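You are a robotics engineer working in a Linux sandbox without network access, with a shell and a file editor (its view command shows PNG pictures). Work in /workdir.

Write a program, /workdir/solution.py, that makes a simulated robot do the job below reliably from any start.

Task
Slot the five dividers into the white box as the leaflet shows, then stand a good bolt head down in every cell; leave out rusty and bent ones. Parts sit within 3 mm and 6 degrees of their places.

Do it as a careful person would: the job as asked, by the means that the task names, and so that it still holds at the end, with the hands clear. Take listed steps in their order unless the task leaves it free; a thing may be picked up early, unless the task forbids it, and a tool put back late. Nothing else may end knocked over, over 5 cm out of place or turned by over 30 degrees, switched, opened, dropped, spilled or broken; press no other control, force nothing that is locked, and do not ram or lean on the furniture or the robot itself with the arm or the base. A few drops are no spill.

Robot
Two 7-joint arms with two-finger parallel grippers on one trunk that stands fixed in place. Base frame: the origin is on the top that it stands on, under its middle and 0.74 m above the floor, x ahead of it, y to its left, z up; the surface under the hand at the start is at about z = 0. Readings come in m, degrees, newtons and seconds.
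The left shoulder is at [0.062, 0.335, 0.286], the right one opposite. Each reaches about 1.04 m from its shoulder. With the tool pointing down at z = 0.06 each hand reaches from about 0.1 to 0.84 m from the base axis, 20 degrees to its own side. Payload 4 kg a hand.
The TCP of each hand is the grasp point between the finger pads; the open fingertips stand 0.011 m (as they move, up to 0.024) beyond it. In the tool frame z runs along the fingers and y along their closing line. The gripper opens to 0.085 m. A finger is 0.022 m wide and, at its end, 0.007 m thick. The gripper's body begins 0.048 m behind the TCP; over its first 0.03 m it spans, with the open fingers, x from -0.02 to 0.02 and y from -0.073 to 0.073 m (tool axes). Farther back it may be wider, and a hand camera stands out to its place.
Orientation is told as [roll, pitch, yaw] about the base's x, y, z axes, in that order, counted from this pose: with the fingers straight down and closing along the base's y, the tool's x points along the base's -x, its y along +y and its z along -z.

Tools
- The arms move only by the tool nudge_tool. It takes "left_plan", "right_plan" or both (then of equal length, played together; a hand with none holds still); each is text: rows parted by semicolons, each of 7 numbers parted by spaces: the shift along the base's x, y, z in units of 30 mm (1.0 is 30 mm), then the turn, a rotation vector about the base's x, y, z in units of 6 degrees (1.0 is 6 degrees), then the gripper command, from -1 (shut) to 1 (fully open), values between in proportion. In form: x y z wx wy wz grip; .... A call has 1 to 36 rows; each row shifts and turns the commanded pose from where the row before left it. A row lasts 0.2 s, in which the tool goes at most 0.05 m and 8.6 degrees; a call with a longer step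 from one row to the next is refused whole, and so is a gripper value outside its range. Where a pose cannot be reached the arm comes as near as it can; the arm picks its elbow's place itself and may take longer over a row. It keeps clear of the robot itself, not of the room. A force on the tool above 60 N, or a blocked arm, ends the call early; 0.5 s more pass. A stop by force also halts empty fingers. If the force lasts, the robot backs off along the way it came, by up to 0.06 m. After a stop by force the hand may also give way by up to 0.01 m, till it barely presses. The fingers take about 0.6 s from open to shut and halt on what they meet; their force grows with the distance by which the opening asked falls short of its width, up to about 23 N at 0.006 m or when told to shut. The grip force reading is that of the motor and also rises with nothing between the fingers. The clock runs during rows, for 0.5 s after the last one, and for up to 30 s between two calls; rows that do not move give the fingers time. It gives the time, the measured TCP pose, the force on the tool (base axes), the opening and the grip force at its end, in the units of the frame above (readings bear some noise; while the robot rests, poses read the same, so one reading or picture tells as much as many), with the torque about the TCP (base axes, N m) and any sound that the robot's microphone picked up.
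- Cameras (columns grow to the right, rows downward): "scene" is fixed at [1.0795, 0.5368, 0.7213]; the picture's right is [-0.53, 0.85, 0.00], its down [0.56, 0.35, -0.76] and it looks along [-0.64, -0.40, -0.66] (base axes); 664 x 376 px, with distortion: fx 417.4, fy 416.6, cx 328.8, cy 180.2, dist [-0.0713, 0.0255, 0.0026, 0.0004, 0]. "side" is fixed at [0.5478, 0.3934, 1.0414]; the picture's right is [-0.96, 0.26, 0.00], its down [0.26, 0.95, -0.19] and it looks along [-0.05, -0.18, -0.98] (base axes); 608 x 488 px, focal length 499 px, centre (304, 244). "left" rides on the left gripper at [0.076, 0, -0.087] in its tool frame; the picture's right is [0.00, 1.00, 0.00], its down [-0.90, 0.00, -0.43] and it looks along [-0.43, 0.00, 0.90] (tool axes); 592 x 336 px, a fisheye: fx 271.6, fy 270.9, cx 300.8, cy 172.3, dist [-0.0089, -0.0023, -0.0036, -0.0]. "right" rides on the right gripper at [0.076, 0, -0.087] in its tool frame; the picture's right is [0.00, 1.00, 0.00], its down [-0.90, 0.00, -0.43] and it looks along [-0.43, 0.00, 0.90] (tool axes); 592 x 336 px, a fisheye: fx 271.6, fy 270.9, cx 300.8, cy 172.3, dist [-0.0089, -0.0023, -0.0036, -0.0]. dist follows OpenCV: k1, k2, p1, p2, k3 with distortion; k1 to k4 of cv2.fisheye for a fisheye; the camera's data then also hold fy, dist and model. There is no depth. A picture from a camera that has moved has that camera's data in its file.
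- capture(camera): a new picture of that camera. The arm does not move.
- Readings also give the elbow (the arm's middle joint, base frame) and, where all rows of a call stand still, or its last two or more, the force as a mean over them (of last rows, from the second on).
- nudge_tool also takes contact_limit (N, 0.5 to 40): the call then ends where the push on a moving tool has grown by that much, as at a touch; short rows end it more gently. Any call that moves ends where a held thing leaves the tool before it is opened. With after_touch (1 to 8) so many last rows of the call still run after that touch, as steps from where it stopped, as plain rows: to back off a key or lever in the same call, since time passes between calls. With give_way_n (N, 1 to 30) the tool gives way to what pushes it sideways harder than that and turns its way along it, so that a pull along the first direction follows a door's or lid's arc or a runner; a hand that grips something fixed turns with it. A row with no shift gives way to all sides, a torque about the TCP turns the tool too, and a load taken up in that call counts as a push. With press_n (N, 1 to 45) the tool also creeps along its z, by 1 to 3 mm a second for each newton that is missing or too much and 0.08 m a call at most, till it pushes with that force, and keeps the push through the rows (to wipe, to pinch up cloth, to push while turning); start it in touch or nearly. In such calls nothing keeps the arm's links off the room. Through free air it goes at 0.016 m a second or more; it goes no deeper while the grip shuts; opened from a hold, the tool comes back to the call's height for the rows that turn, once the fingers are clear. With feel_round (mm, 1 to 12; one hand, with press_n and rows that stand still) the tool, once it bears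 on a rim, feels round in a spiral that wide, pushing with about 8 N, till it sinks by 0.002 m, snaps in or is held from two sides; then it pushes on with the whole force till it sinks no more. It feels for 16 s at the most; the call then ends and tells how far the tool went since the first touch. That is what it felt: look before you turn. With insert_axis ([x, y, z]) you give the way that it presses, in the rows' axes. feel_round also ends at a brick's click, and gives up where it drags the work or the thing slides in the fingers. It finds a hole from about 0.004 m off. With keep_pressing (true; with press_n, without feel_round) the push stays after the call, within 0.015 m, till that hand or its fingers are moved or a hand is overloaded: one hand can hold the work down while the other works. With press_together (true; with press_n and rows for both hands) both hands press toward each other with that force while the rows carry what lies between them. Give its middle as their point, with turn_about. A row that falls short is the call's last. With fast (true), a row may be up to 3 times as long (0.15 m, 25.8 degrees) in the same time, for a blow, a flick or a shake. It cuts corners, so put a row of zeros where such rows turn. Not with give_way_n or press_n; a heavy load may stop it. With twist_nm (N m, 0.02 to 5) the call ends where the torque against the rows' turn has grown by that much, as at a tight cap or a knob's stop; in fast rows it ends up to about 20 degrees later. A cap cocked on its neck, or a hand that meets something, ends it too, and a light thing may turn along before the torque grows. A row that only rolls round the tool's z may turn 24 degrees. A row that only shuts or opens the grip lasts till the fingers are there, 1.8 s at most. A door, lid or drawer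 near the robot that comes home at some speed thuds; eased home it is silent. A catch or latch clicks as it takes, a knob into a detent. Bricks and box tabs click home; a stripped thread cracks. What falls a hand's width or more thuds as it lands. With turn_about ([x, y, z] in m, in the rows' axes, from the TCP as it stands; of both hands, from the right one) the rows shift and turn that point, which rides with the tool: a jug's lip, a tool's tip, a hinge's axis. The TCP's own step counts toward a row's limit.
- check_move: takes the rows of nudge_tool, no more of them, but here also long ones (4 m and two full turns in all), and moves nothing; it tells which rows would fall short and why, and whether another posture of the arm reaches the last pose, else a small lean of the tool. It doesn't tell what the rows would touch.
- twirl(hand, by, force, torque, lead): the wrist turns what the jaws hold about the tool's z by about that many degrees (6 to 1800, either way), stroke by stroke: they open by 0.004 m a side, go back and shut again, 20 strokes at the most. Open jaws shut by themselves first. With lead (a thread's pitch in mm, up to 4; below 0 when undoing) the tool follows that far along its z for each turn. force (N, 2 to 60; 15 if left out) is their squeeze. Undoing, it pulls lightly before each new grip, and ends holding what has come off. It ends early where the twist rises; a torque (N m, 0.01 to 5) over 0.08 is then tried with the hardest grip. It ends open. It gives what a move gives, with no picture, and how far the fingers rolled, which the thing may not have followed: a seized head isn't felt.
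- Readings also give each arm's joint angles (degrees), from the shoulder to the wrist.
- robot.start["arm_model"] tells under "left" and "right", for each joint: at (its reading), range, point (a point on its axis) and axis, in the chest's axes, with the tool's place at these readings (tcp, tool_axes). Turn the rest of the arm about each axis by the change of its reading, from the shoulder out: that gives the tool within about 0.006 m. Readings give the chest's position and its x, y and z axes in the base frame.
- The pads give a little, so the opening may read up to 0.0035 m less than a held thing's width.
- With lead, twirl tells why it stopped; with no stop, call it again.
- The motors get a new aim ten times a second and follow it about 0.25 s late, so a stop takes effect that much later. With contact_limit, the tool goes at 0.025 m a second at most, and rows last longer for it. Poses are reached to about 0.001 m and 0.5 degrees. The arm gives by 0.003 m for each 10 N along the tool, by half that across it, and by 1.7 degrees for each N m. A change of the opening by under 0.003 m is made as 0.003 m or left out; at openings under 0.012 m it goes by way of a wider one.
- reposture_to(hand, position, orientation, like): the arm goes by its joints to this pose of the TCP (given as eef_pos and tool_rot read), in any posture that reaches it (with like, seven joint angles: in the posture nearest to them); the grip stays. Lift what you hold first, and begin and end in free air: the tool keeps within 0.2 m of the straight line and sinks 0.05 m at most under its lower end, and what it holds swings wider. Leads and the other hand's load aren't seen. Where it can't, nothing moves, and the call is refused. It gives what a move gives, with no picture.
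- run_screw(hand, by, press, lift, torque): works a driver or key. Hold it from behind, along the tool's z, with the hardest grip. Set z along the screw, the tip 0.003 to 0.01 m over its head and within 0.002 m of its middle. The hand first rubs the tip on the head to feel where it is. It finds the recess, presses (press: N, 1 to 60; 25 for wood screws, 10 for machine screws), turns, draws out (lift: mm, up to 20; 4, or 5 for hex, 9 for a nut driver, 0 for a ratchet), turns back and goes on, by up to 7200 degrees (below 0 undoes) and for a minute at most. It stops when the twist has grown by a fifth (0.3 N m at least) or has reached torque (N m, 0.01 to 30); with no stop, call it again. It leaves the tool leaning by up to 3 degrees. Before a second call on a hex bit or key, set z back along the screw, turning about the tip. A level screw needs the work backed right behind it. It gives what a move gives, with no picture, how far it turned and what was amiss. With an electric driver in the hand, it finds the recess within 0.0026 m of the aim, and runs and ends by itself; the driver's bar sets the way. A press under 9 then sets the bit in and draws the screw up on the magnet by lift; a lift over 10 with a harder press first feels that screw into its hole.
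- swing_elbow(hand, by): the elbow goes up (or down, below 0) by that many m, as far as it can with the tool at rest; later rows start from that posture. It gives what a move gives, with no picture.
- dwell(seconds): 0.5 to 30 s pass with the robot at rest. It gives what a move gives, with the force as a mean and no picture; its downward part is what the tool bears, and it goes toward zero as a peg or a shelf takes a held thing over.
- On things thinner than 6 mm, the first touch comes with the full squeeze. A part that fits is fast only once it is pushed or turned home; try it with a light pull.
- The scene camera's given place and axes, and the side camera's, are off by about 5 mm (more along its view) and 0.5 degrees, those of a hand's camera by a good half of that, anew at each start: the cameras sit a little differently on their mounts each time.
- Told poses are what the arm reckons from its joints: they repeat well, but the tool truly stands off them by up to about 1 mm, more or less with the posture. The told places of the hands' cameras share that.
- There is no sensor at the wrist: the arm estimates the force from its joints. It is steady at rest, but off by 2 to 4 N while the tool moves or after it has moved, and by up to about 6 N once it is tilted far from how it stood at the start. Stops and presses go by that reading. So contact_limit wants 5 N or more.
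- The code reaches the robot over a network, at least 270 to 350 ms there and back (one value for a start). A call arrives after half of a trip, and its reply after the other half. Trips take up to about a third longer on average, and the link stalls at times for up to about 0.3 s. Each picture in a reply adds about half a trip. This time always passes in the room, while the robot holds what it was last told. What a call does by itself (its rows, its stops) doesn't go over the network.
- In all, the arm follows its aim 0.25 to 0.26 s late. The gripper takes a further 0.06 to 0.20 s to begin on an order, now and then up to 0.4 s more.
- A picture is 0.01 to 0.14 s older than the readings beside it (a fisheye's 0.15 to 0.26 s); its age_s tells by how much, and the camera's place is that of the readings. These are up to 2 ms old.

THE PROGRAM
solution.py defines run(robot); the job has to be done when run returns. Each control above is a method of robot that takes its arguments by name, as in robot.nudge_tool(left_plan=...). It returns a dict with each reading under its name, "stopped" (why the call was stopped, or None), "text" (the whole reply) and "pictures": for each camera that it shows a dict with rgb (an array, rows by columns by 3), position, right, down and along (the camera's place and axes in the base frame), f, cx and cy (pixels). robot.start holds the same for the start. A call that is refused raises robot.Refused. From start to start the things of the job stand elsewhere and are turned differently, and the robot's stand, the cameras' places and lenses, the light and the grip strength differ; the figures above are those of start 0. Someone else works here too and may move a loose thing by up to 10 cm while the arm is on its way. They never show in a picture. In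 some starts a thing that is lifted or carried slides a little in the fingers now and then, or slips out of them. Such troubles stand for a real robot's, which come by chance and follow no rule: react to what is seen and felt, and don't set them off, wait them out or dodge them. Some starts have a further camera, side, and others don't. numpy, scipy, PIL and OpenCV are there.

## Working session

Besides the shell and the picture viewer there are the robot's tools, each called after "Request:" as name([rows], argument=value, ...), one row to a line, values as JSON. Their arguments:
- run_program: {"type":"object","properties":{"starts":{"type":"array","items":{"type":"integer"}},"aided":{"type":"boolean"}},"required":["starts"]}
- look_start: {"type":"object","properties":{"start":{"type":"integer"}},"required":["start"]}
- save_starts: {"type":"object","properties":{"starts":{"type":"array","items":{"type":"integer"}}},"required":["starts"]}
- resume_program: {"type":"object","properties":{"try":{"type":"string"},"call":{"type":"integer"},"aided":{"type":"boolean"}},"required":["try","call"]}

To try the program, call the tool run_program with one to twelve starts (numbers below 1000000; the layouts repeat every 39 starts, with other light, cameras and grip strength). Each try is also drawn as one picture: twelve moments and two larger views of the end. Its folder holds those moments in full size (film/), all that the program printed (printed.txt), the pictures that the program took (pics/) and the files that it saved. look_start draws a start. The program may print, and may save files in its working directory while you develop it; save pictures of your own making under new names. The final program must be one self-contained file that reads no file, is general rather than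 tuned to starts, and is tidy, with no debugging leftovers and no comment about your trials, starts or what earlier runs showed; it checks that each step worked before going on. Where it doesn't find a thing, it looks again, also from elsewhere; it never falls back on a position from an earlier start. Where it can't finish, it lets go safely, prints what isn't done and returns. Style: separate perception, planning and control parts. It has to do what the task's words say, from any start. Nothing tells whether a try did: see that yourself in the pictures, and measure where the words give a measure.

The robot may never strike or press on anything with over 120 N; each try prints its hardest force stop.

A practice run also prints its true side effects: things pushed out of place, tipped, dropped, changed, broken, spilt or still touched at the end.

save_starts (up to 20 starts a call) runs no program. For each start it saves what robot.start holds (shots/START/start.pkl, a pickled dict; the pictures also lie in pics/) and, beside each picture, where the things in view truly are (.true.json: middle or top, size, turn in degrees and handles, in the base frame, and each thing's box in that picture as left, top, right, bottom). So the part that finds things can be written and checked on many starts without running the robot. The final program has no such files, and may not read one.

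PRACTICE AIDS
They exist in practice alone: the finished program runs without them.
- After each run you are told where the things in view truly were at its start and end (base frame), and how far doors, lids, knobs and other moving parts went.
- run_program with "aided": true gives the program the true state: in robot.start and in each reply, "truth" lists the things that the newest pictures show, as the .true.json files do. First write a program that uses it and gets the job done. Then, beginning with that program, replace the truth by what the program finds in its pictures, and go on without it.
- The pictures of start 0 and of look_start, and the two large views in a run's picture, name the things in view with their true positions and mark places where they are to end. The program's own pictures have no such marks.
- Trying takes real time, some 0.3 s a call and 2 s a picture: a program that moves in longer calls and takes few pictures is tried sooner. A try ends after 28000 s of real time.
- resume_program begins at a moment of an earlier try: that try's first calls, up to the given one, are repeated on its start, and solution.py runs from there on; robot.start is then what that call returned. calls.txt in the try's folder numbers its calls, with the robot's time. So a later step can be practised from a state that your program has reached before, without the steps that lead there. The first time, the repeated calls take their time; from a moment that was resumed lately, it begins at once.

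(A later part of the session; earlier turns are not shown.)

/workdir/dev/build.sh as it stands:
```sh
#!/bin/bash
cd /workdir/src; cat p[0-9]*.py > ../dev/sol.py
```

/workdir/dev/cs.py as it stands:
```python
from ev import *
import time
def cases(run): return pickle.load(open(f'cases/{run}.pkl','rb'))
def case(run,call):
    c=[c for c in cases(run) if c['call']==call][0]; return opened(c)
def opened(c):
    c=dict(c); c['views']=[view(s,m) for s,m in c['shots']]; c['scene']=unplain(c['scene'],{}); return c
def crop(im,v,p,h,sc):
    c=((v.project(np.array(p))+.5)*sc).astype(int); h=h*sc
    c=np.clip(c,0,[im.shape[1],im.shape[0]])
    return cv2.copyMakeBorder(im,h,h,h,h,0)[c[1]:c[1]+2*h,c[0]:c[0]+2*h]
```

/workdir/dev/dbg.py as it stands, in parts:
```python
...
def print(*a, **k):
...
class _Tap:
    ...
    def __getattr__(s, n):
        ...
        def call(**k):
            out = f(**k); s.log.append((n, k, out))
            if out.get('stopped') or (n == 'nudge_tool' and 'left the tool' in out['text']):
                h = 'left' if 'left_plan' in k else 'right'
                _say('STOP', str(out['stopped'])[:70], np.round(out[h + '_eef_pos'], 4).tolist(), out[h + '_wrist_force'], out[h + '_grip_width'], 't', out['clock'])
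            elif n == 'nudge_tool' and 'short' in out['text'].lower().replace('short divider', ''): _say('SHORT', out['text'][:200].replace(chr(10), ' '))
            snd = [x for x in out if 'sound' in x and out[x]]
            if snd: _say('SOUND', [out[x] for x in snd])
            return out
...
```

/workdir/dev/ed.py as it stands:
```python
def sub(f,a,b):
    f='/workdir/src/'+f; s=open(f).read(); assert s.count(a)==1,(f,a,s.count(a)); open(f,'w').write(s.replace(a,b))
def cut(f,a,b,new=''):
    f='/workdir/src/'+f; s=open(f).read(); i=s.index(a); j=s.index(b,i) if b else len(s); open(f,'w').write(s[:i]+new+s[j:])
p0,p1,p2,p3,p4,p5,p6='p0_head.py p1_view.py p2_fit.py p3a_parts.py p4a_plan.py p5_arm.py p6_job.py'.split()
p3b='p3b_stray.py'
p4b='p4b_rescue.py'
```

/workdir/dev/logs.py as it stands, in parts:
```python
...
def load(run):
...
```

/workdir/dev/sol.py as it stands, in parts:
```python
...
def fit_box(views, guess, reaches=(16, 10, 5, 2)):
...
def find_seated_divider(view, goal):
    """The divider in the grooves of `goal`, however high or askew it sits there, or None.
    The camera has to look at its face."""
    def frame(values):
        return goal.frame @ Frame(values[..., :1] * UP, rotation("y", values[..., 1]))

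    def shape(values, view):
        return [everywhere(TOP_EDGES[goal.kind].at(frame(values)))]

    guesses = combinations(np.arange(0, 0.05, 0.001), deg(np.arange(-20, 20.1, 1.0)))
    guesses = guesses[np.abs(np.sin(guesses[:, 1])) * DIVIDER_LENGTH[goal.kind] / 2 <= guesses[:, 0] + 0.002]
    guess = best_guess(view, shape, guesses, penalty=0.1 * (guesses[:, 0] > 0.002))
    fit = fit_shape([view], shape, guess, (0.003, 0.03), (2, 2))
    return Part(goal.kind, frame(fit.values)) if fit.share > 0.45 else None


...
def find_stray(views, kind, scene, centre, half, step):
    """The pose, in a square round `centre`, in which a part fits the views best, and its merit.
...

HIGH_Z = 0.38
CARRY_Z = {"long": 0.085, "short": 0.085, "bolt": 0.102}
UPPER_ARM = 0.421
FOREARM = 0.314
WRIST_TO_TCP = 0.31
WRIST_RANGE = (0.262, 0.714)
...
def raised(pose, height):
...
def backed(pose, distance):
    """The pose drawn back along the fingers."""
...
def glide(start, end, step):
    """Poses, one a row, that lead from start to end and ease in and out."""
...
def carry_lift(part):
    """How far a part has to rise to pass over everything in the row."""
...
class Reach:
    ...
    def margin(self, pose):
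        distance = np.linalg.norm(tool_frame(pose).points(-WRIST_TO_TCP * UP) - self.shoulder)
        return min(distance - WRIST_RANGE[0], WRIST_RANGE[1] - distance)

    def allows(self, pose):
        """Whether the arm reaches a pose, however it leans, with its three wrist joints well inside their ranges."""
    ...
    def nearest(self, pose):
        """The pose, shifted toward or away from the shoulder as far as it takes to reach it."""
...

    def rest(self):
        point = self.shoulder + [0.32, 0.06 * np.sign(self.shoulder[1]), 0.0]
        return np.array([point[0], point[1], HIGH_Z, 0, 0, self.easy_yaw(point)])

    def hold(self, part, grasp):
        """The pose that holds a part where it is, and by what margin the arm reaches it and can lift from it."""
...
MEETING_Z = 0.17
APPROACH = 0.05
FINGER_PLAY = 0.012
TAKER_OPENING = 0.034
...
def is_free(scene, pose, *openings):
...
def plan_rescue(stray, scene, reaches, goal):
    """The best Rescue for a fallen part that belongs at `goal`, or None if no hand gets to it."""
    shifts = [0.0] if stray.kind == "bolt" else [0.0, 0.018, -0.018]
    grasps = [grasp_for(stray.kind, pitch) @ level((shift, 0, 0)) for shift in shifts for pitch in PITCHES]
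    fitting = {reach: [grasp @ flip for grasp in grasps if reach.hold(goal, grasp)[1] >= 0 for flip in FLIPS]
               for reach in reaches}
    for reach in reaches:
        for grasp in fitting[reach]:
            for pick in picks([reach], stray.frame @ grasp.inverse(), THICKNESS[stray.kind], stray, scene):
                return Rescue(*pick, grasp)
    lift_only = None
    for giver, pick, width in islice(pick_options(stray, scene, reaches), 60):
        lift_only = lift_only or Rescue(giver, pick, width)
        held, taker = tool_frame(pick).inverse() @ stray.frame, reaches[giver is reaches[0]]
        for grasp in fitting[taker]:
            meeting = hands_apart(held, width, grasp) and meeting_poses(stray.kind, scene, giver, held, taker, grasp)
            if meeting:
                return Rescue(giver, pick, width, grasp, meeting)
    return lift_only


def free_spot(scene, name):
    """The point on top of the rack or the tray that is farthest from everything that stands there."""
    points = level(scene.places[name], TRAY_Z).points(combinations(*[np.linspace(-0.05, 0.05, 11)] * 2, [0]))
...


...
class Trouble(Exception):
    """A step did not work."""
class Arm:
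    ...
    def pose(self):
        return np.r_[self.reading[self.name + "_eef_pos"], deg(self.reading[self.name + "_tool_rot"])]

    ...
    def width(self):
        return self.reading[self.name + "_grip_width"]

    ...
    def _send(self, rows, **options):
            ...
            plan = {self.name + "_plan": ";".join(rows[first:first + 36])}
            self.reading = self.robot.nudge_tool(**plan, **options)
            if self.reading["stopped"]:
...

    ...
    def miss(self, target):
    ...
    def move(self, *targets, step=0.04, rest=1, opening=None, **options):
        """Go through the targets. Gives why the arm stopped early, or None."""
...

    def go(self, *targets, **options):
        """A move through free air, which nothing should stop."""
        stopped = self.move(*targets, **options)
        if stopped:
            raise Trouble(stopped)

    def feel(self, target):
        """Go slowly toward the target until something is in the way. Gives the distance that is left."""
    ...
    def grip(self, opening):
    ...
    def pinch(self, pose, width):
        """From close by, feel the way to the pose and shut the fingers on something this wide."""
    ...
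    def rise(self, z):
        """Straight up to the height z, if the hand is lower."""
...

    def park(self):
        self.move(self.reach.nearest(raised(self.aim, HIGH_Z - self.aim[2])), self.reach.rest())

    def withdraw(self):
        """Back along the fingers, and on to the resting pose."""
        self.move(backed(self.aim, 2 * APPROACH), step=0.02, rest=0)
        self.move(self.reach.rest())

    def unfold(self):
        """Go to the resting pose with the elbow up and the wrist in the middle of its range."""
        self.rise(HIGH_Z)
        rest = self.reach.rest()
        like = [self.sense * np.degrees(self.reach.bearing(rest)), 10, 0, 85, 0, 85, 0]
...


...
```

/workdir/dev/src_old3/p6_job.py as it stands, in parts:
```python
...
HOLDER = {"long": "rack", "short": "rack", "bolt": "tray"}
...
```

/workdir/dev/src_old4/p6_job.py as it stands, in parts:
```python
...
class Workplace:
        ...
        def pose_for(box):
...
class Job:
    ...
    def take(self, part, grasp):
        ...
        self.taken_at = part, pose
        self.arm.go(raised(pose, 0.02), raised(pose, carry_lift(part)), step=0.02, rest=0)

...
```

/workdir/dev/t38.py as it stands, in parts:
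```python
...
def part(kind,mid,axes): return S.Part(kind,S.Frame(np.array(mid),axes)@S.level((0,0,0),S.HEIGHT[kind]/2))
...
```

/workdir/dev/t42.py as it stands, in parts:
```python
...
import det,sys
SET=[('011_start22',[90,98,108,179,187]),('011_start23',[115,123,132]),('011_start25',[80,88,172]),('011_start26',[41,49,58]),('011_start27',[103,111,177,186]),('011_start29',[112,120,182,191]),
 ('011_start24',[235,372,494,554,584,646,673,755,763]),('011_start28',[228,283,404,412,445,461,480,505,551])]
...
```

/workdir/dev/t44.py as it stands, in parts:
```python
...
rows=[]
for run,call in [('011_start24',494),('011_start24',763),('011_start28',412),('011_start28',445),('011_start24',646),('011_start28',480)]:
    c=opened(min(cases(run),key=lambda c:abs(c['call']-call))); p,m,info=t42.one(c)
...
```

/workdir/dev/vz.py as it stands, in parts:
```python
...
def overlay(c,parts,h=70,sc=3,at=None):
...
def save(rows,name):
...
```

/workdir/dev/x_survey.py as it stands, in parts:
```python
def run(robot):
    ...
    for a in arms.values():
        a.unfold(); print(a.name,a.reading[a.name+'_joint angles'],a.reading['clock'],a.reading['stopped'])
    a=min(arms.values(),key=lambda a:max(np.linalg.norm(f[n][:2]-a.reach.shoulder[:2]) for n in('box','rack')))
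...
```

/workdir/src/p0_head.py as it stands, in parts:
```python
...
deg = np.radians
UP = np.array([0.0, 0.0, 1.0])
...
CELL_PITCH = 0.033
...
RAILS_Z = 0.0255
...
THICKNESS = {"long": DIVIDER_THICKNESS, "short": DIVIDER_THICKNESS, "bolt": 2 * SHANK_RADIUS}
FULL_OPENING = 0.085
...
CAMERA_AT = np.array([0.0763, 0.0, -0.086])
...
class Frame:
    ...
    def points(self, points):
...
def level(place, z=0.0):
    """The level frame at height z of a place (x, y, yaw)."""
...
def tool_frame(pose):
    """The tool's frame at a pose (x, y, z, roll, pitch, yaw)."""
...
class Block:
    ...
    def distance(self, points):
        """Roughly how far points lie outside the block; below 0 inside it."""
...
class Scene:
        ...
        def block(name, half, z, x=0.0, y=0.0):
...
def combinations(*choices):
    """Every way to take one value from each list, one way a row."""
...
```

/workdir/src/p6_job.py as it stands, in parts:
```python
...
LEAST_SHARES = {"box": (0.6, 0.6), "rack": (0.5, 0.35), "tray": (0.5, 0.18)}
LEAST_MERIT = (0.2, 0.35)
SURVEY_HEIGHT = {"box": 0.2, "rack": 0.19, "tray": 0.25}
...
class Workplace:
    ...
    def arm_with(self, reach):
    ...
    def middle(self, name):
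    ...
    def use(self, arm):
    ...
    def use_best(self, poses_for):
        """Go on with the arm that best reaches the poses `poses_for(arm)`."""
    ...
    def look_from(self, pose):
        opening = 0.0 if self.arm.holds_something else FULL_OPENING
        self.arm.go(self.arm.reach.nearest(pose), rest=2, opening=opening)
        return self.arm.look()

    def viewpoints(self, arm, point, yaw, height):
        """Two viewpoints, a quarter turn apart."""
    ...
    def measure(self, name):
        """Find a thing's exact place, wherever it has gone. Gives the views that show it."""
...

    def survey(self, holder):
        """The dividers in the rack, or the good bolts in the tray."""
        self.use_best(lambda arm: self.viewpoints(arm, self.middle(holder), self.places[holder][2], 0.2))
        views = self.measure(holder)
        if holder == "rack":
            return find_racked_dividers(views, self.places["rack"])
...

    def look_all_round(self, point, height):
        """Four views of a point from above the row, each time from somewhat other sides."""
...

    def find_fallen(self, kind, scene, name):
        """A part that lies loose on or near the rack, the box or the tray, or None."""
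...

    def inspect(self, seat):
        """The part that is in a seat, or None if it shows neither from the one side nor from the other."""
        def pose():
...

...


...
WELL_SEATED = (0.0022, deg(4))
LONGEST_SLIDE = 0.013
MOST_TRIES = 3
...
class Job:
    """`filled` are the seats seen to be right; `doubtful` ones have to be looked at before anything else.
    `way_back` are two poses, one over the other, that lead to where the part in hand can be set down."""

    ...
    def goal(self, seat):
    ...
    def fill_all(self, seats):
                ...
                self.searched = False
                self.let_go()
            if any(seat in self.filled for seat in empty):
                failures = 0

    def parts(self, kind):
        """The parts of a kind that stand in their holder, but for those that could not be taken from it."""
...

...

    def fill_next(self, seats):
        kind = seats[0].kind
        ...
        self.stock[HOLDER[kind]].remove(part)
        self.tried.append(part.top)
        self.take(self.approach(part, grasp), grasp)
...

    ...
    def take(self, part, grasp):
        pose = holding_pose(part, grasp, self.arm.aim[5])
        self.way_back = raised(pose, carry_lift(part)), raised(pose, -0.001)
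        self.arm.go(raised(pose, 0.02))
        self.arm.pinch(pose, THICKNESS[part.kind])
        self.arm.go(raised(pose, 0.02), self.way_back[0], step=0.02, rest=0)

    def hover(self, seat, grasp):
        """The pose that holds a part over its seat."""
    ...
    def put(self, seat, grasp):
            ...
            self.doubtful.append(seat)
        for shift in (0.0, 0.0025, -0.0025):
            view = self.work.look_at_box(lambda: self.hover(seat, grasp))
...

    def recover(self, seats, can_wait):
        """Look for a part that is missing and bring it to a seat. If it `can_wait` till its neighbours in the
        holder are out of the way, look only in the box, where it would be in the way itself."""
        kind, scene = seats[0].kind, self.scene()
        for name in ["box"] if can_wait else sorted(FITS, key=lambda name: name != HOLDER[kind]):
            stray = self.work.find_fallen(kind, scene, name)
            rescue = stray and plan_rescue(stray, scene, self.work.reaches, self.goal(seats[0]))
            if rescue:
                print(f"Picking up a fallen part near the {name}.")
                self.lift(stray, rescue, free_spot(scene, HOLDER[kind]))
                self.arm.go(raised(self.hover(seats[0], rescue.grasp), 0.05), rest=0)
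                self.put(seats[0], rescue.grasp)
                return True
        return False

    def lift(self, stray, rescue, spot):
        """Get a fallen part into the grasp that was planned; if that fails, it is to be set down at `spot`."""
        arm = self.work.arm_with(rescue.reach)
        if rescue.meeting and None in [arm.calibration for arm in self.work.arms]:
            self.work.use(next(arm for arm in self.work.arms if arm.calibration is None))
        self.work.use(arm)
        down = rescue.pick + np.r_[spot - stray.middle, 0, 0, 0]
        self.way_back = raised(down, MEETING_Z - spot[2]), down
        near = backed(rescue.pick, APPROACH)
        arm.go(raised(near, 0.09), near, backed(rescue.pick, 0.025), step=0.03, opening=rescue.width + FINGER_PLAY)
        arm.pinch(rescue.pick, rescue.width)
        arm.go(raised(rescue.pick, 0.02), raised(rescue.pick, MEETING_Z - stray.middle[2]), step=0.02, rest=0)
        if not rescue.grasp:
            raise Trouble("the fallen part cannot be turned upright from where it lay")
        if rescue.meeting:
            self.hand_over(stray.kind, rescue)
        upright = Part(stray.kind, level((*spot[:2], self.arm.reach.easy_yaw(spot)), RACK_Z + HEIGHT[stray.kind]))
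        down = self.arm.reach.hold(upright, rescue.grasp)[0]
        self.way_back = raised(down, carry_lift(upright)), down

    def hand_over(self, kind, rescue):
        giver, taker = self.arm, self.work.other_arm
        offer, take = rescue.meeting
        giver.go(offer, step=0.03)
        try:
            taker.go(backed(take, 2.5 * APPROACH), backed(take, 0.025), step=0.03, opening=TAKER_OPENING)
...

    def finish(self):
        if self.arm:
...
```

View /workdir/view/a.png

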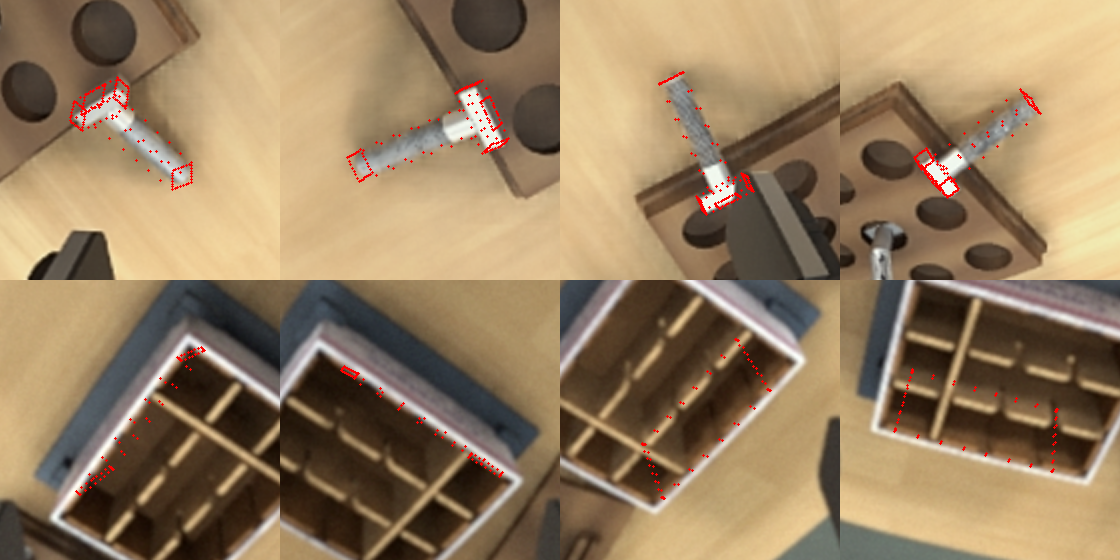

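```bash
cd /workdir/dev; cat > t48.py <<'E'
from cs import *
c=case('011_start25',515); f=S.fit_box(c['views'],c['scene'].places['box'],(6,3,2)); print((f.values-c['scene'].places['box'])*[1e3,1e3,57],f.shares*100)
L=load('011_start28')
for i in list(range(396,412))+list(range(419,430)):
    n,k,o=L[i]
    if n!='nudge_tool': continue
    h='left' if 'left_plan' in k else 'right'
    t=o['text']; j=t.find('short')
    print(i,h,len(k[h+'_plan'].split(';')),o[h+'_eef_pos'],o[h+'_tool_rot'],o[h+'_joint angles'],o[h+'_grip_width'],t[max(j-60,0):j+200].replace('\n',' ') if j>0 and i in(405,422) else '')
E
python3 t48.py
```

```text
[-1.2 -0.2  0.2] [56.9 90.3]
397 right 31 [0.2497, 0.1191, 0.227] [-0.1, -0.3, 91.1] [77.3, 28.0, 16.1, 85.4, -8.2, 67.4, -148.8] 0.0848 
399 right 13 [0.3308, 0.1834, 0.2264] [-0.1, -0.3, 164.9] [61.4, 40.6, -1.0, 62.1, 0.4, 77.2, -77.3] 0.0848 
401 right 15 [0.2698, 0.2886, 0.2267] [0.0, -0.4, -105.1] [66.5, 55.3, -17.7, 34.5, 14.4, 91.9, -1.5] 0.0848 
403 right 15 [0.1645, 0.2278, 0.2264] [-0.1, -0.3, -15.0] [62.0, 43.8, -37.4, 64.6, 25.6, 79.4, 69.0] 0.0848 
405 right 26 [0.1693, 0.2289, 0.224] [0.0, -0.3, -22.5] [61.8, 44.1, -37.1, 64.3, 25.6, 79.2, 62.1] 0.0848 he arm can: row 2 (row 2: the arm would meet the other arm; short by 0.004 m and 5.0 degrees) right joints allow a turn about the tool's z of: [0.0, -130.0] chest position: [-0.0003, -0.0, 0.2858] chest axes: [[1.0, 0.0, 0.0], [0.0, 1.0, 0.0], [0.0, 0.0, 1.0]]
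407 right 14 [0.1697, 0.2286, 0.2238] [0.0, -0.3, -22.4] [61.7, 44.1, -37.1, 64.4, 25.6, 79.2, 62.1] 0.0848 
409 right 6 [0.1697, 0.2286, 0.2238] [0.0, -0.3, -22.4] [61.7, 44.1, -37.1, 64.4, 25.6, 79.2, 62.1] 0.0848 
411 right 13 [0.2387, 0.2399, 0.1562] [-0.1, 0.0, 51.5] [51.7, 55.4, -50.5, 63.3, 40.6, 77.8, 134.9] 0.0848 
419 left 5 [0.268, 0.2701, 0.05] [-5.7, 4.1, -55.2] [20.4, 25.9, 8.9, 141.7, -15.4, 20.2, -122.3] 0.024 
420 left 2 [0.268, 0.2701, 0.05] [-5.7, 4.0, -55.2] [20.3, 25.9, 8.9, 141.7, -15.5, 20.2, -122.3] 0.0115 
421 left 8 [0.2672, 0.2706, 0.1901] [-5.6, 4.1, -55.2] [29.1, 1.9, 16.2, 129.8, -2.4, 55.2, -136.3] 0.0115 
422 left 36 [0.2967, 0.2027, 0.1864] [-2.3, 30.0, -177.0] [35.3, -2.0, -23.9, 145.1, 50.9, 35.3, -105.1] 0.0115  row 21 (row 21: joint 4 at its end (1 is at the shoulder); short by 0.003 m and 6.0 degrees) right_eef_pos: [0.3834, -0.3946, 0.3799] right_tool_rot: [0.1, 0.0, 169.4] right_wrist_force: [0.6, -0.8, -1.1] right_moment: [-0.05, 0.01, -0.01] right_grip_width: 0
423 right 21 [0.3175, 0.0835, 0.2133] [-45.7, -22.4, 159.4] [10.8, 23.7, -30.3, 127.1, -90.9, 26.7, 17.3] 0.0343 
424 right 5 [0.3184, 0.1019, 0.1971] [-45.7, -22.4, 159.4] [14.3, 27.3, -29.9, 126.2, -98.8, 24.4, 24.7] 0.0343 
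425 right 2 [0.3172, 0.1021, 0.1974] [-46.2, -22.4, 159.6] [14.4, 27.4, -29.7, 126.7, -100.9, 24.9, 27.0] 0.0 
426 right 2 [0.3172, 0.1021, 0.1973] [-46.2, -22.4, 159.6] [14.4, 27.4, -29.7, 126.7, -100.9, 24.9, 27.0] 0.034 
427 right 6 [0.3169, 0.0248, 0.2616] [-45.8, -22.4, 159.3] [1.8, 12.4, -26.5, 128.2, -73.0, 39.6, 2.1] 0.034 
428 right 14 [0.3838, -0.3945, 0.3797] [-0.3, 0.3, 169.4] [-15.8, 2.1, -4.2, 91.0, -0.2, 86.6, 1.0] 0.034 
429 left 1 [0.2969, 0.2022, 0.1893] [-2.3, 30.0, -177.0] [35.3, -2.6, -23.6, 144.7, 49.7, 35.6, -103.5] 0.0115 
```

```bash
cd /workdir/runs; grep -c SHORT 009*/log.txt 010*/log.txt | tr '\n' ' '; echo; awk -F'[][]' '$2>=22 && $2<=62' 011_start24/log.txt | grep -v accept | cut -c1-190; cd ../dev; python3 - <<'E'
from cs import *
L=load('011_start24')
for i in range(24,62):
    for t in L[i][2].get('truth',[]):
        if 'long div' in t['name'] and t['centre'][1]>-0.12: print(i,t['name'],t['centre'],t['yaw'],t['tilt'])
print([ (t['name'],t['centre'],t['yaw']) for t in L[0][2]['truth'] if 'box' in t['name']])
E
```

```text
009_start12/log.txt:0 009_start14/log.txt:0 009_start15/log.txt:0 009_start16/log.txt:0 009_start17/log.txt:0 009_start18/log.txt:0 009_start19/log.txt:0 009_start2/log.txt:0 009_start20/log.txt:0 009_start21/log.txt:0 009_start5/log.txt:0 009_start9/log.txt:0 010_start12/log.txt:0 010_start2/log.txt:0 010_start21/log.txt:0 010_start5/log.txt:0 
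[22]   pinch right 0.0029 [-2.8, -0.7, 1.3] [-0.8   0.46 -0.7  -0.1  -0.4  -0.09]
[24] INJECTED [524.7  -34.6  154.5    1.4   -2.9  -89.91]
[24] PRINT Trouble: injected drop
[26]   find_seated_divider [ 0.    0.   22.11 -0.   22.28 -0.  ]
[26] PRINT The long divider at (+0, -16) mm from the box's middle sits badly; setting it again.
[30]   feel [-0.    0.05  0.24  0.    0.02 -0.06] [0.0, -1.1, -0.2] 0.0139
[31]   pinch right 0.0029 [-0.1, -1.0, -0.1] [-0.    0.05  0.14  0.    0.02 -0.06]
[36] STOP stopped in row 6 (right hand): the force on the tool changed by as muc [0.536, -0.0262, 0.0944] [0.6, -1.6, -0.6] 0.0029 t 89.3
[36]   feel [ -0.58   1.46 -24.4    0.    -0.2    0.02] [0.6, -1.6, -0.6] 0.0029
[36] PRINT The long divider at (+0, -16) mm from the box's middle caught on its way in.
[42] STOP stopped in row 6 (right hand): the force on the tool changed by as muc [0.5359, -0.0214, 0.0911] [-0.3, -1.9, 1.0] 0.0029 t 98.2
[42]   feel [  0.09  -0.33 -21.1    0.    -0.7    0.08] [-0.3, -1.9, 1.0] 0.0029
[42] PRINT The long divider at (+0, -16) mm from the box's middle caught on its way in.
[47] STOP stopped in row 6 (right hand): the force on the tool changed by as muc [0.5359, -0.0266, 0.0899] [-1.4, -1.8, 0.3] 0.0029 t 106.0
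[47]   feel [  0.12   0.1  -19.9    0.3    0.4   -0.39] [-1.4, -1.8, 0.3] 0.0029
[47] PRINT The long divider at (+0, -16) mm from the box's middle caught on its way in.
[48] PRINT Trouble: the long divider at (+0, -16) mm from the box's middle does not go in
[50]   feel [ 0.3   0.05  0.14 -0.1   0.42  0.04] [-0.5, -2.2, -0.1] 0.0029
[54]   find_seated_divider [ 0.    0.   -0.23  0.   -0.15 -0.  ]
[58]   find_racked_dividers ['short', 'short', 'short', 'long']
[58]   survey rack right 4
[58]   plan_transfer ====== right [0.503, -0.024, 0.062] pitch 0 [0.428, -0.217, 0.06]
[60]   find_racked_divider [ 0.    0.46  0.    0.    0.   -0.06]
[62]   feel [ 0.58  0.72 -0.1   0.    0.2   0.23] [-0.1, -0.1, 0.2] 0.0248
24 long divider [0.537, -0.029, 0.062] 91.0 24
25 long divider [0.537, -0.029, 0.062] 91.0 24
26 long divider [0.537, -0.029, 0.062] 91.0 24
27 long divider [0.537, -0.029, 0.062] 91.0 24
28 long divider [0.537, -0.029, 0.062] 91.0 24
29 long divider [0.537, -0.029, 0.062] 91.0 24
30 long divider [0.537, -0.029, 0.062] 91.0 24
31 long divider [0.536, -0.029, 0.063] 90.0 24
32 long divider [0.536, -0.028, 0.111] 90.0 24
33 long divider [0.536, -0.02, 0.112] 90.0 2
34 long divider [0.536, -0.02, 0.111] 90.0 2
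35 long divider [0.536, -0.02, 0.098] 90.0 2
36 long divider [0.536, -0.018, 0.067] 90.0 23
37 long divider [0.535, -0.017, 0.115] 90.0 23
38 long divider [0.535, -0.015, 0.114] 90.0 23
39 long divider [0.535, -0.015, 0.114] 90.0 23
40 long divider [0.536, -0.012, 0.1] 90.0 22
41 long divider [0.536, -0.013, 0.1] 90.0 23
42 long divider [0.536, -0.013, 0.064] 90.0 26
43 long divider [0.536, -0.013, 0.115] 90.0 25
44 long divider [0.536, -0.016, 0.114] 90.0 25
45 long divider [0.536, -0.016, 0.114] 90.0 25
46 long divider [0.536, -0.018, 0.1] 90.0 25
47 long divider [0.536, -0.019, 0.063] 90.0 24
48 long divider [0.536, -0.018, 0.115] 90.0 24
49 long divider [0.536, -0.024, 0.113] 90.0 2
50 long divider [0.536, -0.024, 0.063] 90.0 2
51 long divider [0.537, -0.025, 0.038] 90.0 0
52 long divider [0.537, -0.025, 0.038] 90.0 0
53 long divider [0.537, -0.025, 0.038] 90.0 0
54 long divider [0.537, -0.025, 0.038] 90.0 0
55 long divider [0.537, -0.025, 0.038] 90.0 0
56 long divider [0.537, -0.025, 0.038] 90.0 0
57 long divider [0.537, -0.025, 0.038] 90.0 0
58 long divider [0.537, -0.025, 0.038] 90.0 0
59 long divider [0.537, -0.025, 0.038] 90.0 0
60 long divider [0.537, -0.025, 0.038] 90.0 0
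61 long divider [0.537, -0.025, 0.038] 90.0 0
[]
```

```bash
cd /workdir/dev; cat > t49.py <<'E'
from cs import *
import glob
for r in sorted(glob.glob('/workdir/runs/00[89]*')+glob.glob('/workdir/runs/01*')):
    L=pickle.load(open(r+'/log.pkl','rb')); best={}
    for n,k,o in L:
        if n!='nudge_tool': continue
        h='left' if 'left_plan' in k else 'right'
        p=np.r_[o[h+'_eef_pos'],np.radians(o[h+'_tool_rot'])]; T=S.tool_frame(p)
        other=np.array([0.062,-0.335 if h=='left' else 0.335])
        for nm,q in (('tcp',p[:3]),('cam',T.points(S.CAMERA_AT)),('wrist',T.points(-0.31*S.UP))):
            d=np.linalg.norm(q[:2]-other); best[nm]=min(best.get(nm,9),d)
    if best['tcp']<0.26: print(r[-11:],{k:round(v,3) for k,v in best.items()},sum('would meet' in o.get('text','') for _,_,o in L))
E
python3 t49.py
```

```text
008_start11 {'tcp': np.float64(0.131), 'cam': np.float64(0.147), 'wrist': np.float64(0.131)} 0
/008_start5 {'tcp': np.float64(0.17), 'cam': np.float64(0.116), 'wrist': np.float64(0.17)} 0
/008_start6 {'tcp': np.float64(0.17), 'cam': np.float64(0.117), 'wrist': np.float64(0.168)} 0
009_start12 {'tcp': np.float64(0.17), 'cam': np.float64(0.116), 'wrist': np.float64(0.169)} 0
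009_start15 {'tcp': np.float64(0.171), 'cam': np.float64(0.117), 'wrist': np.float64(0.17)} 0
009_start17 {'tcp': np.float64(0.17), 'cam': np.float64(0.116), 'wrist': np.float64(0.169)} 0
009_start18 {'tcp': np.float64(0.169), 'cam': np.float64(0.115), 'wrist': np.float64(0.169)} 0
009_start20 {'tcp': np.float64(0.169), 'cam': np.float64(0.115), 'wrist': np.float64(0.168)} 0
/009_start5 {'tcp': np.float64(0.17), 'cam': np.float64(0.116), 'wrist': np.float64(0.169)} 0
/009_start9 {'tcp': np.float64(0.171), 'cam': np.float64(0.117), 'wrist': np.float64(0.171)} 0
010_start12 {'tcp': np.float64(0.17), 'cam': np.float64(0.115), 'wrist': np.float64(0.17)} 0
/010_start2 {'tcp': np.float64(0.17), 'cam': np.float64(0.116), 'wrist': np.float64(0.17)} 0
/010_start5 {'tcp': np.float64(0.17), 'cam': np.float64(0.116), 'wrist': np.float64(0.169)} 0
011_start28 {'tcp': np.float64(0.132), 'cam': np.float64(0.085), 'wrist': np.float64(0.132)} 9
```

```bash
cd /workdir/dev; python3 - <<'E'
from ed import *
# reach
sub(p4,'''        distance = np.linalg.norm(tool_frame(pose).points(-WRIST_TO_TCP * UP) - self.shoulder)
        return min(distance - WRIST_RANGE[0], WRIST_RANGE[1] - distance)
''','''        """How far a pose is from stretching or folding the arm too much, and its camera from the other arm."""
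        wrist, camera = tool_frame(pose).points([-WRIST_TO_TCP * UP, CAMERA_AT])
        span, gap = np.linalg.norm(wrist - self.shoulder), np.linalg.norm(camera[:2] - self.shoulder[:2] * [1, -1])
        return min(span - WRIST_RANGE[0], WRIST_RANGE[1] - span, gap - 0.11)
''')
sub(p4,'''    def rest(self):
''','''    def way(self, *poses):
        """Steps that lead from the first pose to the last by way of the others, all within reach."""
        steps = [pose for start, end in zip(poses, poses[1:]) for pose in glide(start, end, 0.035)]
        return [self.nearest(pose) for pose in steps[:-1]] + steps[-1:]

    def swing(self, start, *ends):
        """A `way` to poses that lean and face quite otherwise: the hand turns high up, and upright."""
        return self.way(start, *(np.r_[pose[:2], SWING_Z, 0, 0, pose[5]] for pose in (start, ends[0])), *ends)

    def rest(self):
''')
sub(p4,"HIGH_Z = 0.38\n","HIGH_Z = 0.38\nSWING_Z = 0.23\n")
# rescue planning
sub(p4b,"[0.0, 0.018, -0.018]","[0.0, CELL_PITCH, -CELL_PITCH]")
cut(p4b,"def free_spot",None,'''def set_down(scene, reach, pose, part):
    """For a hand that holds a part at `pose`: the pose that lays it on the freest spot of the rack or the tray.
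    If the arm gets to none, that is `pose` itself."""
    outline = np.vstack([block.outline for block in part.blocks])
    spots = combinations(*[np.linspace(-0.04, 0.04, 5)] * 2, [0])
    shifts = np.vstack([level(scene.places[name], RAILS_Z).points(spots) for name in ("rack", "tray")])
    shifts -= [*part.middle[:2], outline[:, 2].min()]
    rooms = np.min([block.distance(outline + shifts[:, None]).min(1) for block in scene.upright], 0)
    for k in np.argsort(np.linalg.norm(shifts, axis=1) / 10 - np.minimum(rooms, 0.05)):
        down = reach.pose_for(tool_frame(pose + np.r_[shifts[k], 0, 0, 0]))
        if rooms[k] > 0.01 and reach.allows(down) and is_free(scene, down, TAKER_OPENING):
            return down
    return pose


''')
# arm
sub(p5,'''    def go(self, *targets, **options):
        """A move through free air, which nothing should stop."""
        stopped = self.move(*targets, **options)
        if stopped:
            raise Trouble(stopped)
''','''    def is_at(self, target):
        return (np.abs(self.miss(target)) < [0.01] * 3 + [deg(5)] * 3).all()

    def go(self, *targets, roughly=False, **options):
        """A move through free air, which nothing should stop."""
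        stopped = self.move(*targets, **options)
        if stopped or not (roughly or self.is_at(targets[-1])):
            raise Trouble(stopped or "the arm falls short of its aim")
''')
cut(p5,"    def park(self):","    def unfold",'''    def park(self):
        """Up and away to the resting pose; by the joints if the straight way is barred."""
        self.move(*self.reach.way(self.aim, raised(self.aim, HIGH_Z - self.aim[2]), self.reach.rest()))
        if not self.is_at(self.reach.rest()):
            self.unfold()

    def withdraw(self):
        """Back along the fingers, and on to the resting pose."""
        self.move(backed(self.aim, 2 * APPROACH), step=0.02, rest=0)
        self.park()

''')
# workplace
sub(p6,"LEAST_MERIT = (0.2, 0.35)",'LEAST_MERITS = {"long": (0.13, 0.2), "short": (0.13, 0.2), "bolt": (0.3, 0.5)}')
sub(p6,"self.arm.go(self.arm.reach.nearest(pose), rest=2, opening=opening)","self.arm.go(self.arm.reach.nearest(pose), roughly=True, rest=2, opening=opening)")
sub(p6,'''    def survey(self, holder):
        """The dividers in the rack, or the good bolts in the tray."""
        self.use_best(lambda arm: self.viewpoints(arm, self.middle(holder), self.places[holder][2], 0.2))
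        views = self.measure(holder)
''','''    def visit(self, name):
        """Measure a thing with the arm that best gets to it."""
        self.use_best(lambda arm: self.viewpoints(arm, self.middle(name), self.places[name][2], 0.2))
        return self.measure(name)

    def survey(self, holder):
        """The dividers in the rack, or the good bolts in the tray."""
        views = self.visit(holder)
''')
cut(p6,"    def find_fallen","    def inspect",'''    def find_fallen(self, kind, scene, names):
        """Yields what looks like a loose part on or near the named things, also from close by; the likeliest first."""
        def look(point, height, half, step):
            return find_stray(self.look_all_round(point, height), kind, scene, point, half, step)

        hints = [look(self.middle(name), 0.25, 0.2, 0.001) for name in names]
        for hint, merit in sorted(hints, key=lambda hint: -hint[1]):
            if merit > LEAST_MERITS[kind][0]:
                stray, merit = look(hint.middle, 0.18, 0.08, 0.0007)
                if merit > LEAST_MERITS[kind][1]:
                    yield stray

''')
# job
sub(p6,"LONGEST_SLIDE = 0.013","LONGEST_SLIDE = 0.038")
sub(p6,"    `way_back` are two poses, one over the other, that lead to where the part in hand can be set down.","    `way_back` is the pose in which the part in hand is set down if it can't go to its seat.")
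sub(p6,'''                self.let_go()
            if any(''','''                self.let_go()
            if any(''')
cut(p6,"    def parts(self, kind):","    def fill_next",'''    def worth_trying(self, part):
        return sum(np.linalg.norm(part.middle - middle) < 0.01 for middle in self.tried) < MOST_TRIES

    def parts(self, kind):
        """The parts of a kind that stand in their holder, but for those that could not be taken from it."""
        def usable():
            return [part for part in self.stock.get(HOLDER[kind], []) if part.kind == kind and self.worth_trying(part)]

        if not usable():
            self.stock[HOLDER[kind]] = self.work.survey(HOLDER[kind])
        return usable()

''')
sub(p6,"self.tried.append(part.top)","self.tried.append(part.middle)")
sub(p6,"self.way_back = raised(pose, carry_lift(part)), raised(pose, -0.001)","self.way_back = raised(pose, -0.001)")
sub(p6,"self.arm.go(raised(pose, 0.02), self.way_back[0], step=0.02, rest=0)","self.arm.go(raised(pose, 0.02), raised(pose, carry_lift(part)), step=0.02, rest=0)")
sub(p6,"(0.0, 0.0025, -0.0025)","(0.0, 0.003, -0.003)")
cut(p6,"    def recover(self","    def finish",'''    def recover(self, seats, can_wait):
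        """Look for a part that is missing and bring it to a seat. If it `can_wait` till its neighbours in the
        holder are out of the way, look only in the box, where it would be in the way itself."""
        names, seat = ["box"] if can_wait else ["tray", "box", "rack"], seats[0]
        for name in names:
            self.work.visit(name)
        scene = self.scene()
        for stray in filter(self.worth_trying, self.work.find_fallen(seat.kind, scene, names[::-1])):
            self.tried.append(stray.middle)
            rescue = plan_rescue(stray, scene, self.work.reaches, self.goal(seat))
            if rescue:
                print("Picking up a fallen part for the", seat)
                self.lift(stray, rescue, scene)
                seated = self.arm.reach.hold(self.goal(seat), rescue.grasp)[0]
                self.way_back = set_down(scene, self.arm.reach, seated, self.goal(seat))
                self.arm.go(*self.arm.reach.swing(self.arm.aim, self.hover(seat, rescue.grasp)), rest=0)
                self.put(seat, rescue.grasp)
                return True
        return False

    def lift(self, stray, rescue, scene):
        """Get a fallen part into the grasp that was planned."""
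        arm = self.work.arm_with(rescue.reach)
        if rescue.meeting and None in [arm.calibration for arm in self.work.arms]:
            self.work.use(next(arm for arm in self.work.arms if arm.calibration is None))
        self.work.use(arm)
        self.way_back = set_down(scene, arm.reach, rescue.pick, stray)
        near = backed(rescue.pick, APPROACH)
        arm.go(*arm.reach.swing(arm.aim, raised(near, 0.09), near), backed(rescue.pick, 0.025),
               opening=rescue.width + FINGER_PLAY)
        arm.pinch(rescue.pick, rescue.width)
        arm.go(raised(rescue.pick, 0.02), raised(rescue.pick, MEETING_Z - stray.middle[2]), step=0.02, rest=0)
        if not rescue.grasp:
            raise Trouble("the fallen part cannot be turned upright from where it lay")
        if rescue.meeting:
            self.hand_over(stray.kind, rescue)

    def hand_over(self, kind, rescue):
        giver, taker = self.arm, self.work.other_arm
        offer, take = rescue.meeting
        giver.go(*giver.reach.swing(giver.aim, offer))
        try:
            taker.go(*taker.reach.way(taker.aim, backed(take, 2.5 * APPROACH), backed(take, 0.025)),
                     opening=TAKER_OPENING)
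            taker.pinch(take, THICKNESS[kind])
        except Trouble:
            taker.withdraw()
            raise
        self.work.arm = taker
        giver.grip(rescue.width + FINGER_PLAY)
        giver.withdraw()

    def let_go(self):
        """Set down what the hand still holds, and take the hand away."""
        if self.arm.holds_something:
            self.arm.rise(MEETING_Z)
            self.arm.move(*self.arm.reach.swing(self.arm.aim, raised(self.way_back, 0.1)))
            self.arm.feel(self.way_back)
            self.arm.grip(min(self.arm.width + FINGER_PLAY, FULL_OPENING))
        self.arm.withdraw()

''')
sub(p6,'''            self.let_go()
            self.arm.park()
''','''            self.let_go()
''')
sub(p3,"guesses = combinations(np.arange(0, 0.05, 0.001), deg(np.arange(-20, 20.1, 1.0)))","guesses = combinations(np.arange(0, 0.04, 0.001), deg(np.arange(-4, 4.1, 1.0)))")
sub(p3,'''The divider in the grooves of `goal`, however high or askew it sits there, or None.
    The camera has to look at its face."""''','''The divider in the grooves of `goal`, however high it sits there, or None.
    The camera has to look at its face."""''')
E
./build.sh; python3 -c "import sol"; sed -n '/^    def inspect/,/^$/p' /workdir/src/p6_job.py | head -3; grep -n "find_racked_dividers\|survey\|PRINT" /workdir/runs/011_start25/log.txt | head -20 | cut -c1-120
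```

```text
    def inspect(self, seat):
        """The part that is in a seat, or None if it shows neither from the one side nor from the other."""
        def pose():
7:[17]   find_racked_dividers ['short', 'short', 'short', 'long', 'long']
8:[17]   survey rack left 5
30:[57] PRINT Trouble: injected drop
32:[61]   find_racked_dividers ['short']
33:[61]   survey rack left 1
64:[150]   find_racked_dividers ['short']
65:[150]   survey rack right 1
69:[159] PRINT Trouble: the fingers did not close on the part
71:[164]   find_racked_dividers ['short']
72:[164]   survey rack right 1
92:[231] PRINT Trouble: the fingers did not close on the part
94:[236]   find_racked_dividers ['short']
95:[236]   survey rack right 1
114:[294] PRINT Trouble: the fingers did not close on the part
116:[299]   find_racked_dividers ['short']
117:[299]   survey rack right 1
126:[352] PRINT Trouble: no part is left for the short divider at (+0, +0) mm from the box's middle
136:[364]   find_racked_dividers ['short']
137:[364]   survey rack left 1
145:[410] PRINT Trouble: no part is left for the short divider at (+0, +0) mm from the box's middle
```

```bash
cd /workdir/dev; python3 - <<'E'
from ed import *
sub(p4,'''        steps = [pose for start, end in zip(poses, poses[1:]) for pose in glide(start, end, 0.035)]
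        return [self.nearest(pose) for pose in steps[:-1]] + steps[-1:]
''','''        return [self.nearest(pose) for start, end in zip(poses, poses[1:]) for pose in glide(start, end, 0.035)]
''')
sub(p5,"self.move(backed(self.aim, 2 * APPROACH), step=0.02, rest=0)","self.move(*self.reach.way(self.aim, backed(self.aim, 2 * APPROACH)), rest=0)")
E
./build.sh; cat > t50.py <<'E'
from vz import *
L=load('011_start25')
for i in range(152,161):
    n,k,o=L[i]; print(i,n,o.get('right_eef_pos'),o.get('right_grip_width'),o.get('right_wrist_force'),[(t['centre'],t['tilt']) for t in o.get('truth',[]) if 'short' in t['name'] and t['centre'][1]<-0.1])
c=case('011_start25',88); p,m=S.find_stray(c['views'],c['kind'],c['scene'],c['centre'],c['half'],0.0007)
save([overlay(c,[(p,(255,0,0))],h=80,sc=2)],'a')
E
python3 t50.py
```

```text
152 capture None None None [([0.552, -0.181, 0.036], 4), ([0.533, -0.187, 0.039], 52)]
153 nudge_tool [0.554, -0.1783, 0.0895] 0.0248 [0.3, 0.6, 1.0] [([0.552, -0.181, 0.036], 4), ([0.533, -0.187, 0.039], 52)]
154 nudge_tool [0.5529, -0.1789, 0.0886] 0.0248 [-0.3, 1.9, 1.0] [([0.552, -0.181, 0.036], 4), ([0.533, -0.187, 0.039], 52)]
155 nudge_tool [0.5541, -0.1787, 0.0894] 0.0248 [-0.1, 2.2, 0.6] [([0.552, -0.181, 0.036], 4), ([0.533, -0.187, 0.039], 52)]
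156 nudge_tool [0.5533, -0.1781, 0.0893] 0.0244 [1.3, 1.9, 0.6] [([0.552, -0.181, 0.036], 4), ([0.533, -0.187, 0.039], 52)]
157 nudge_tool [0.5535, -0.1786, 0.0704] 0.0248 [1.5, 0.8, 3.1] [([0.552, -0.181, 0.036], 5), ([0.533, -0.187, 0.039], 53)]
158 nudge_tool [0.5515, -0.1786, 0.0731] 0.0108 [-1.3, -0.3, 9.6] [([0.554, -0.18, 0.038], 5), ([0.535, -0.186, 0.039], 52)]
159 nudge_tool [0.5503, -0.1787, 0.0748] 0.0256 [1.6, 0.9, -1.6] [([0.554, -0.18, 0.036], 5), ([0.535, -0.186, 0.039], 52)]
160 nudge_tool [0.5528, -0.1787, 0.135] 0.0256 [1.5, 1.6, -0.3] [([0.554, -0.18, 0.036], 5), ([0.535, -0.186, 0.039], 52)]
```

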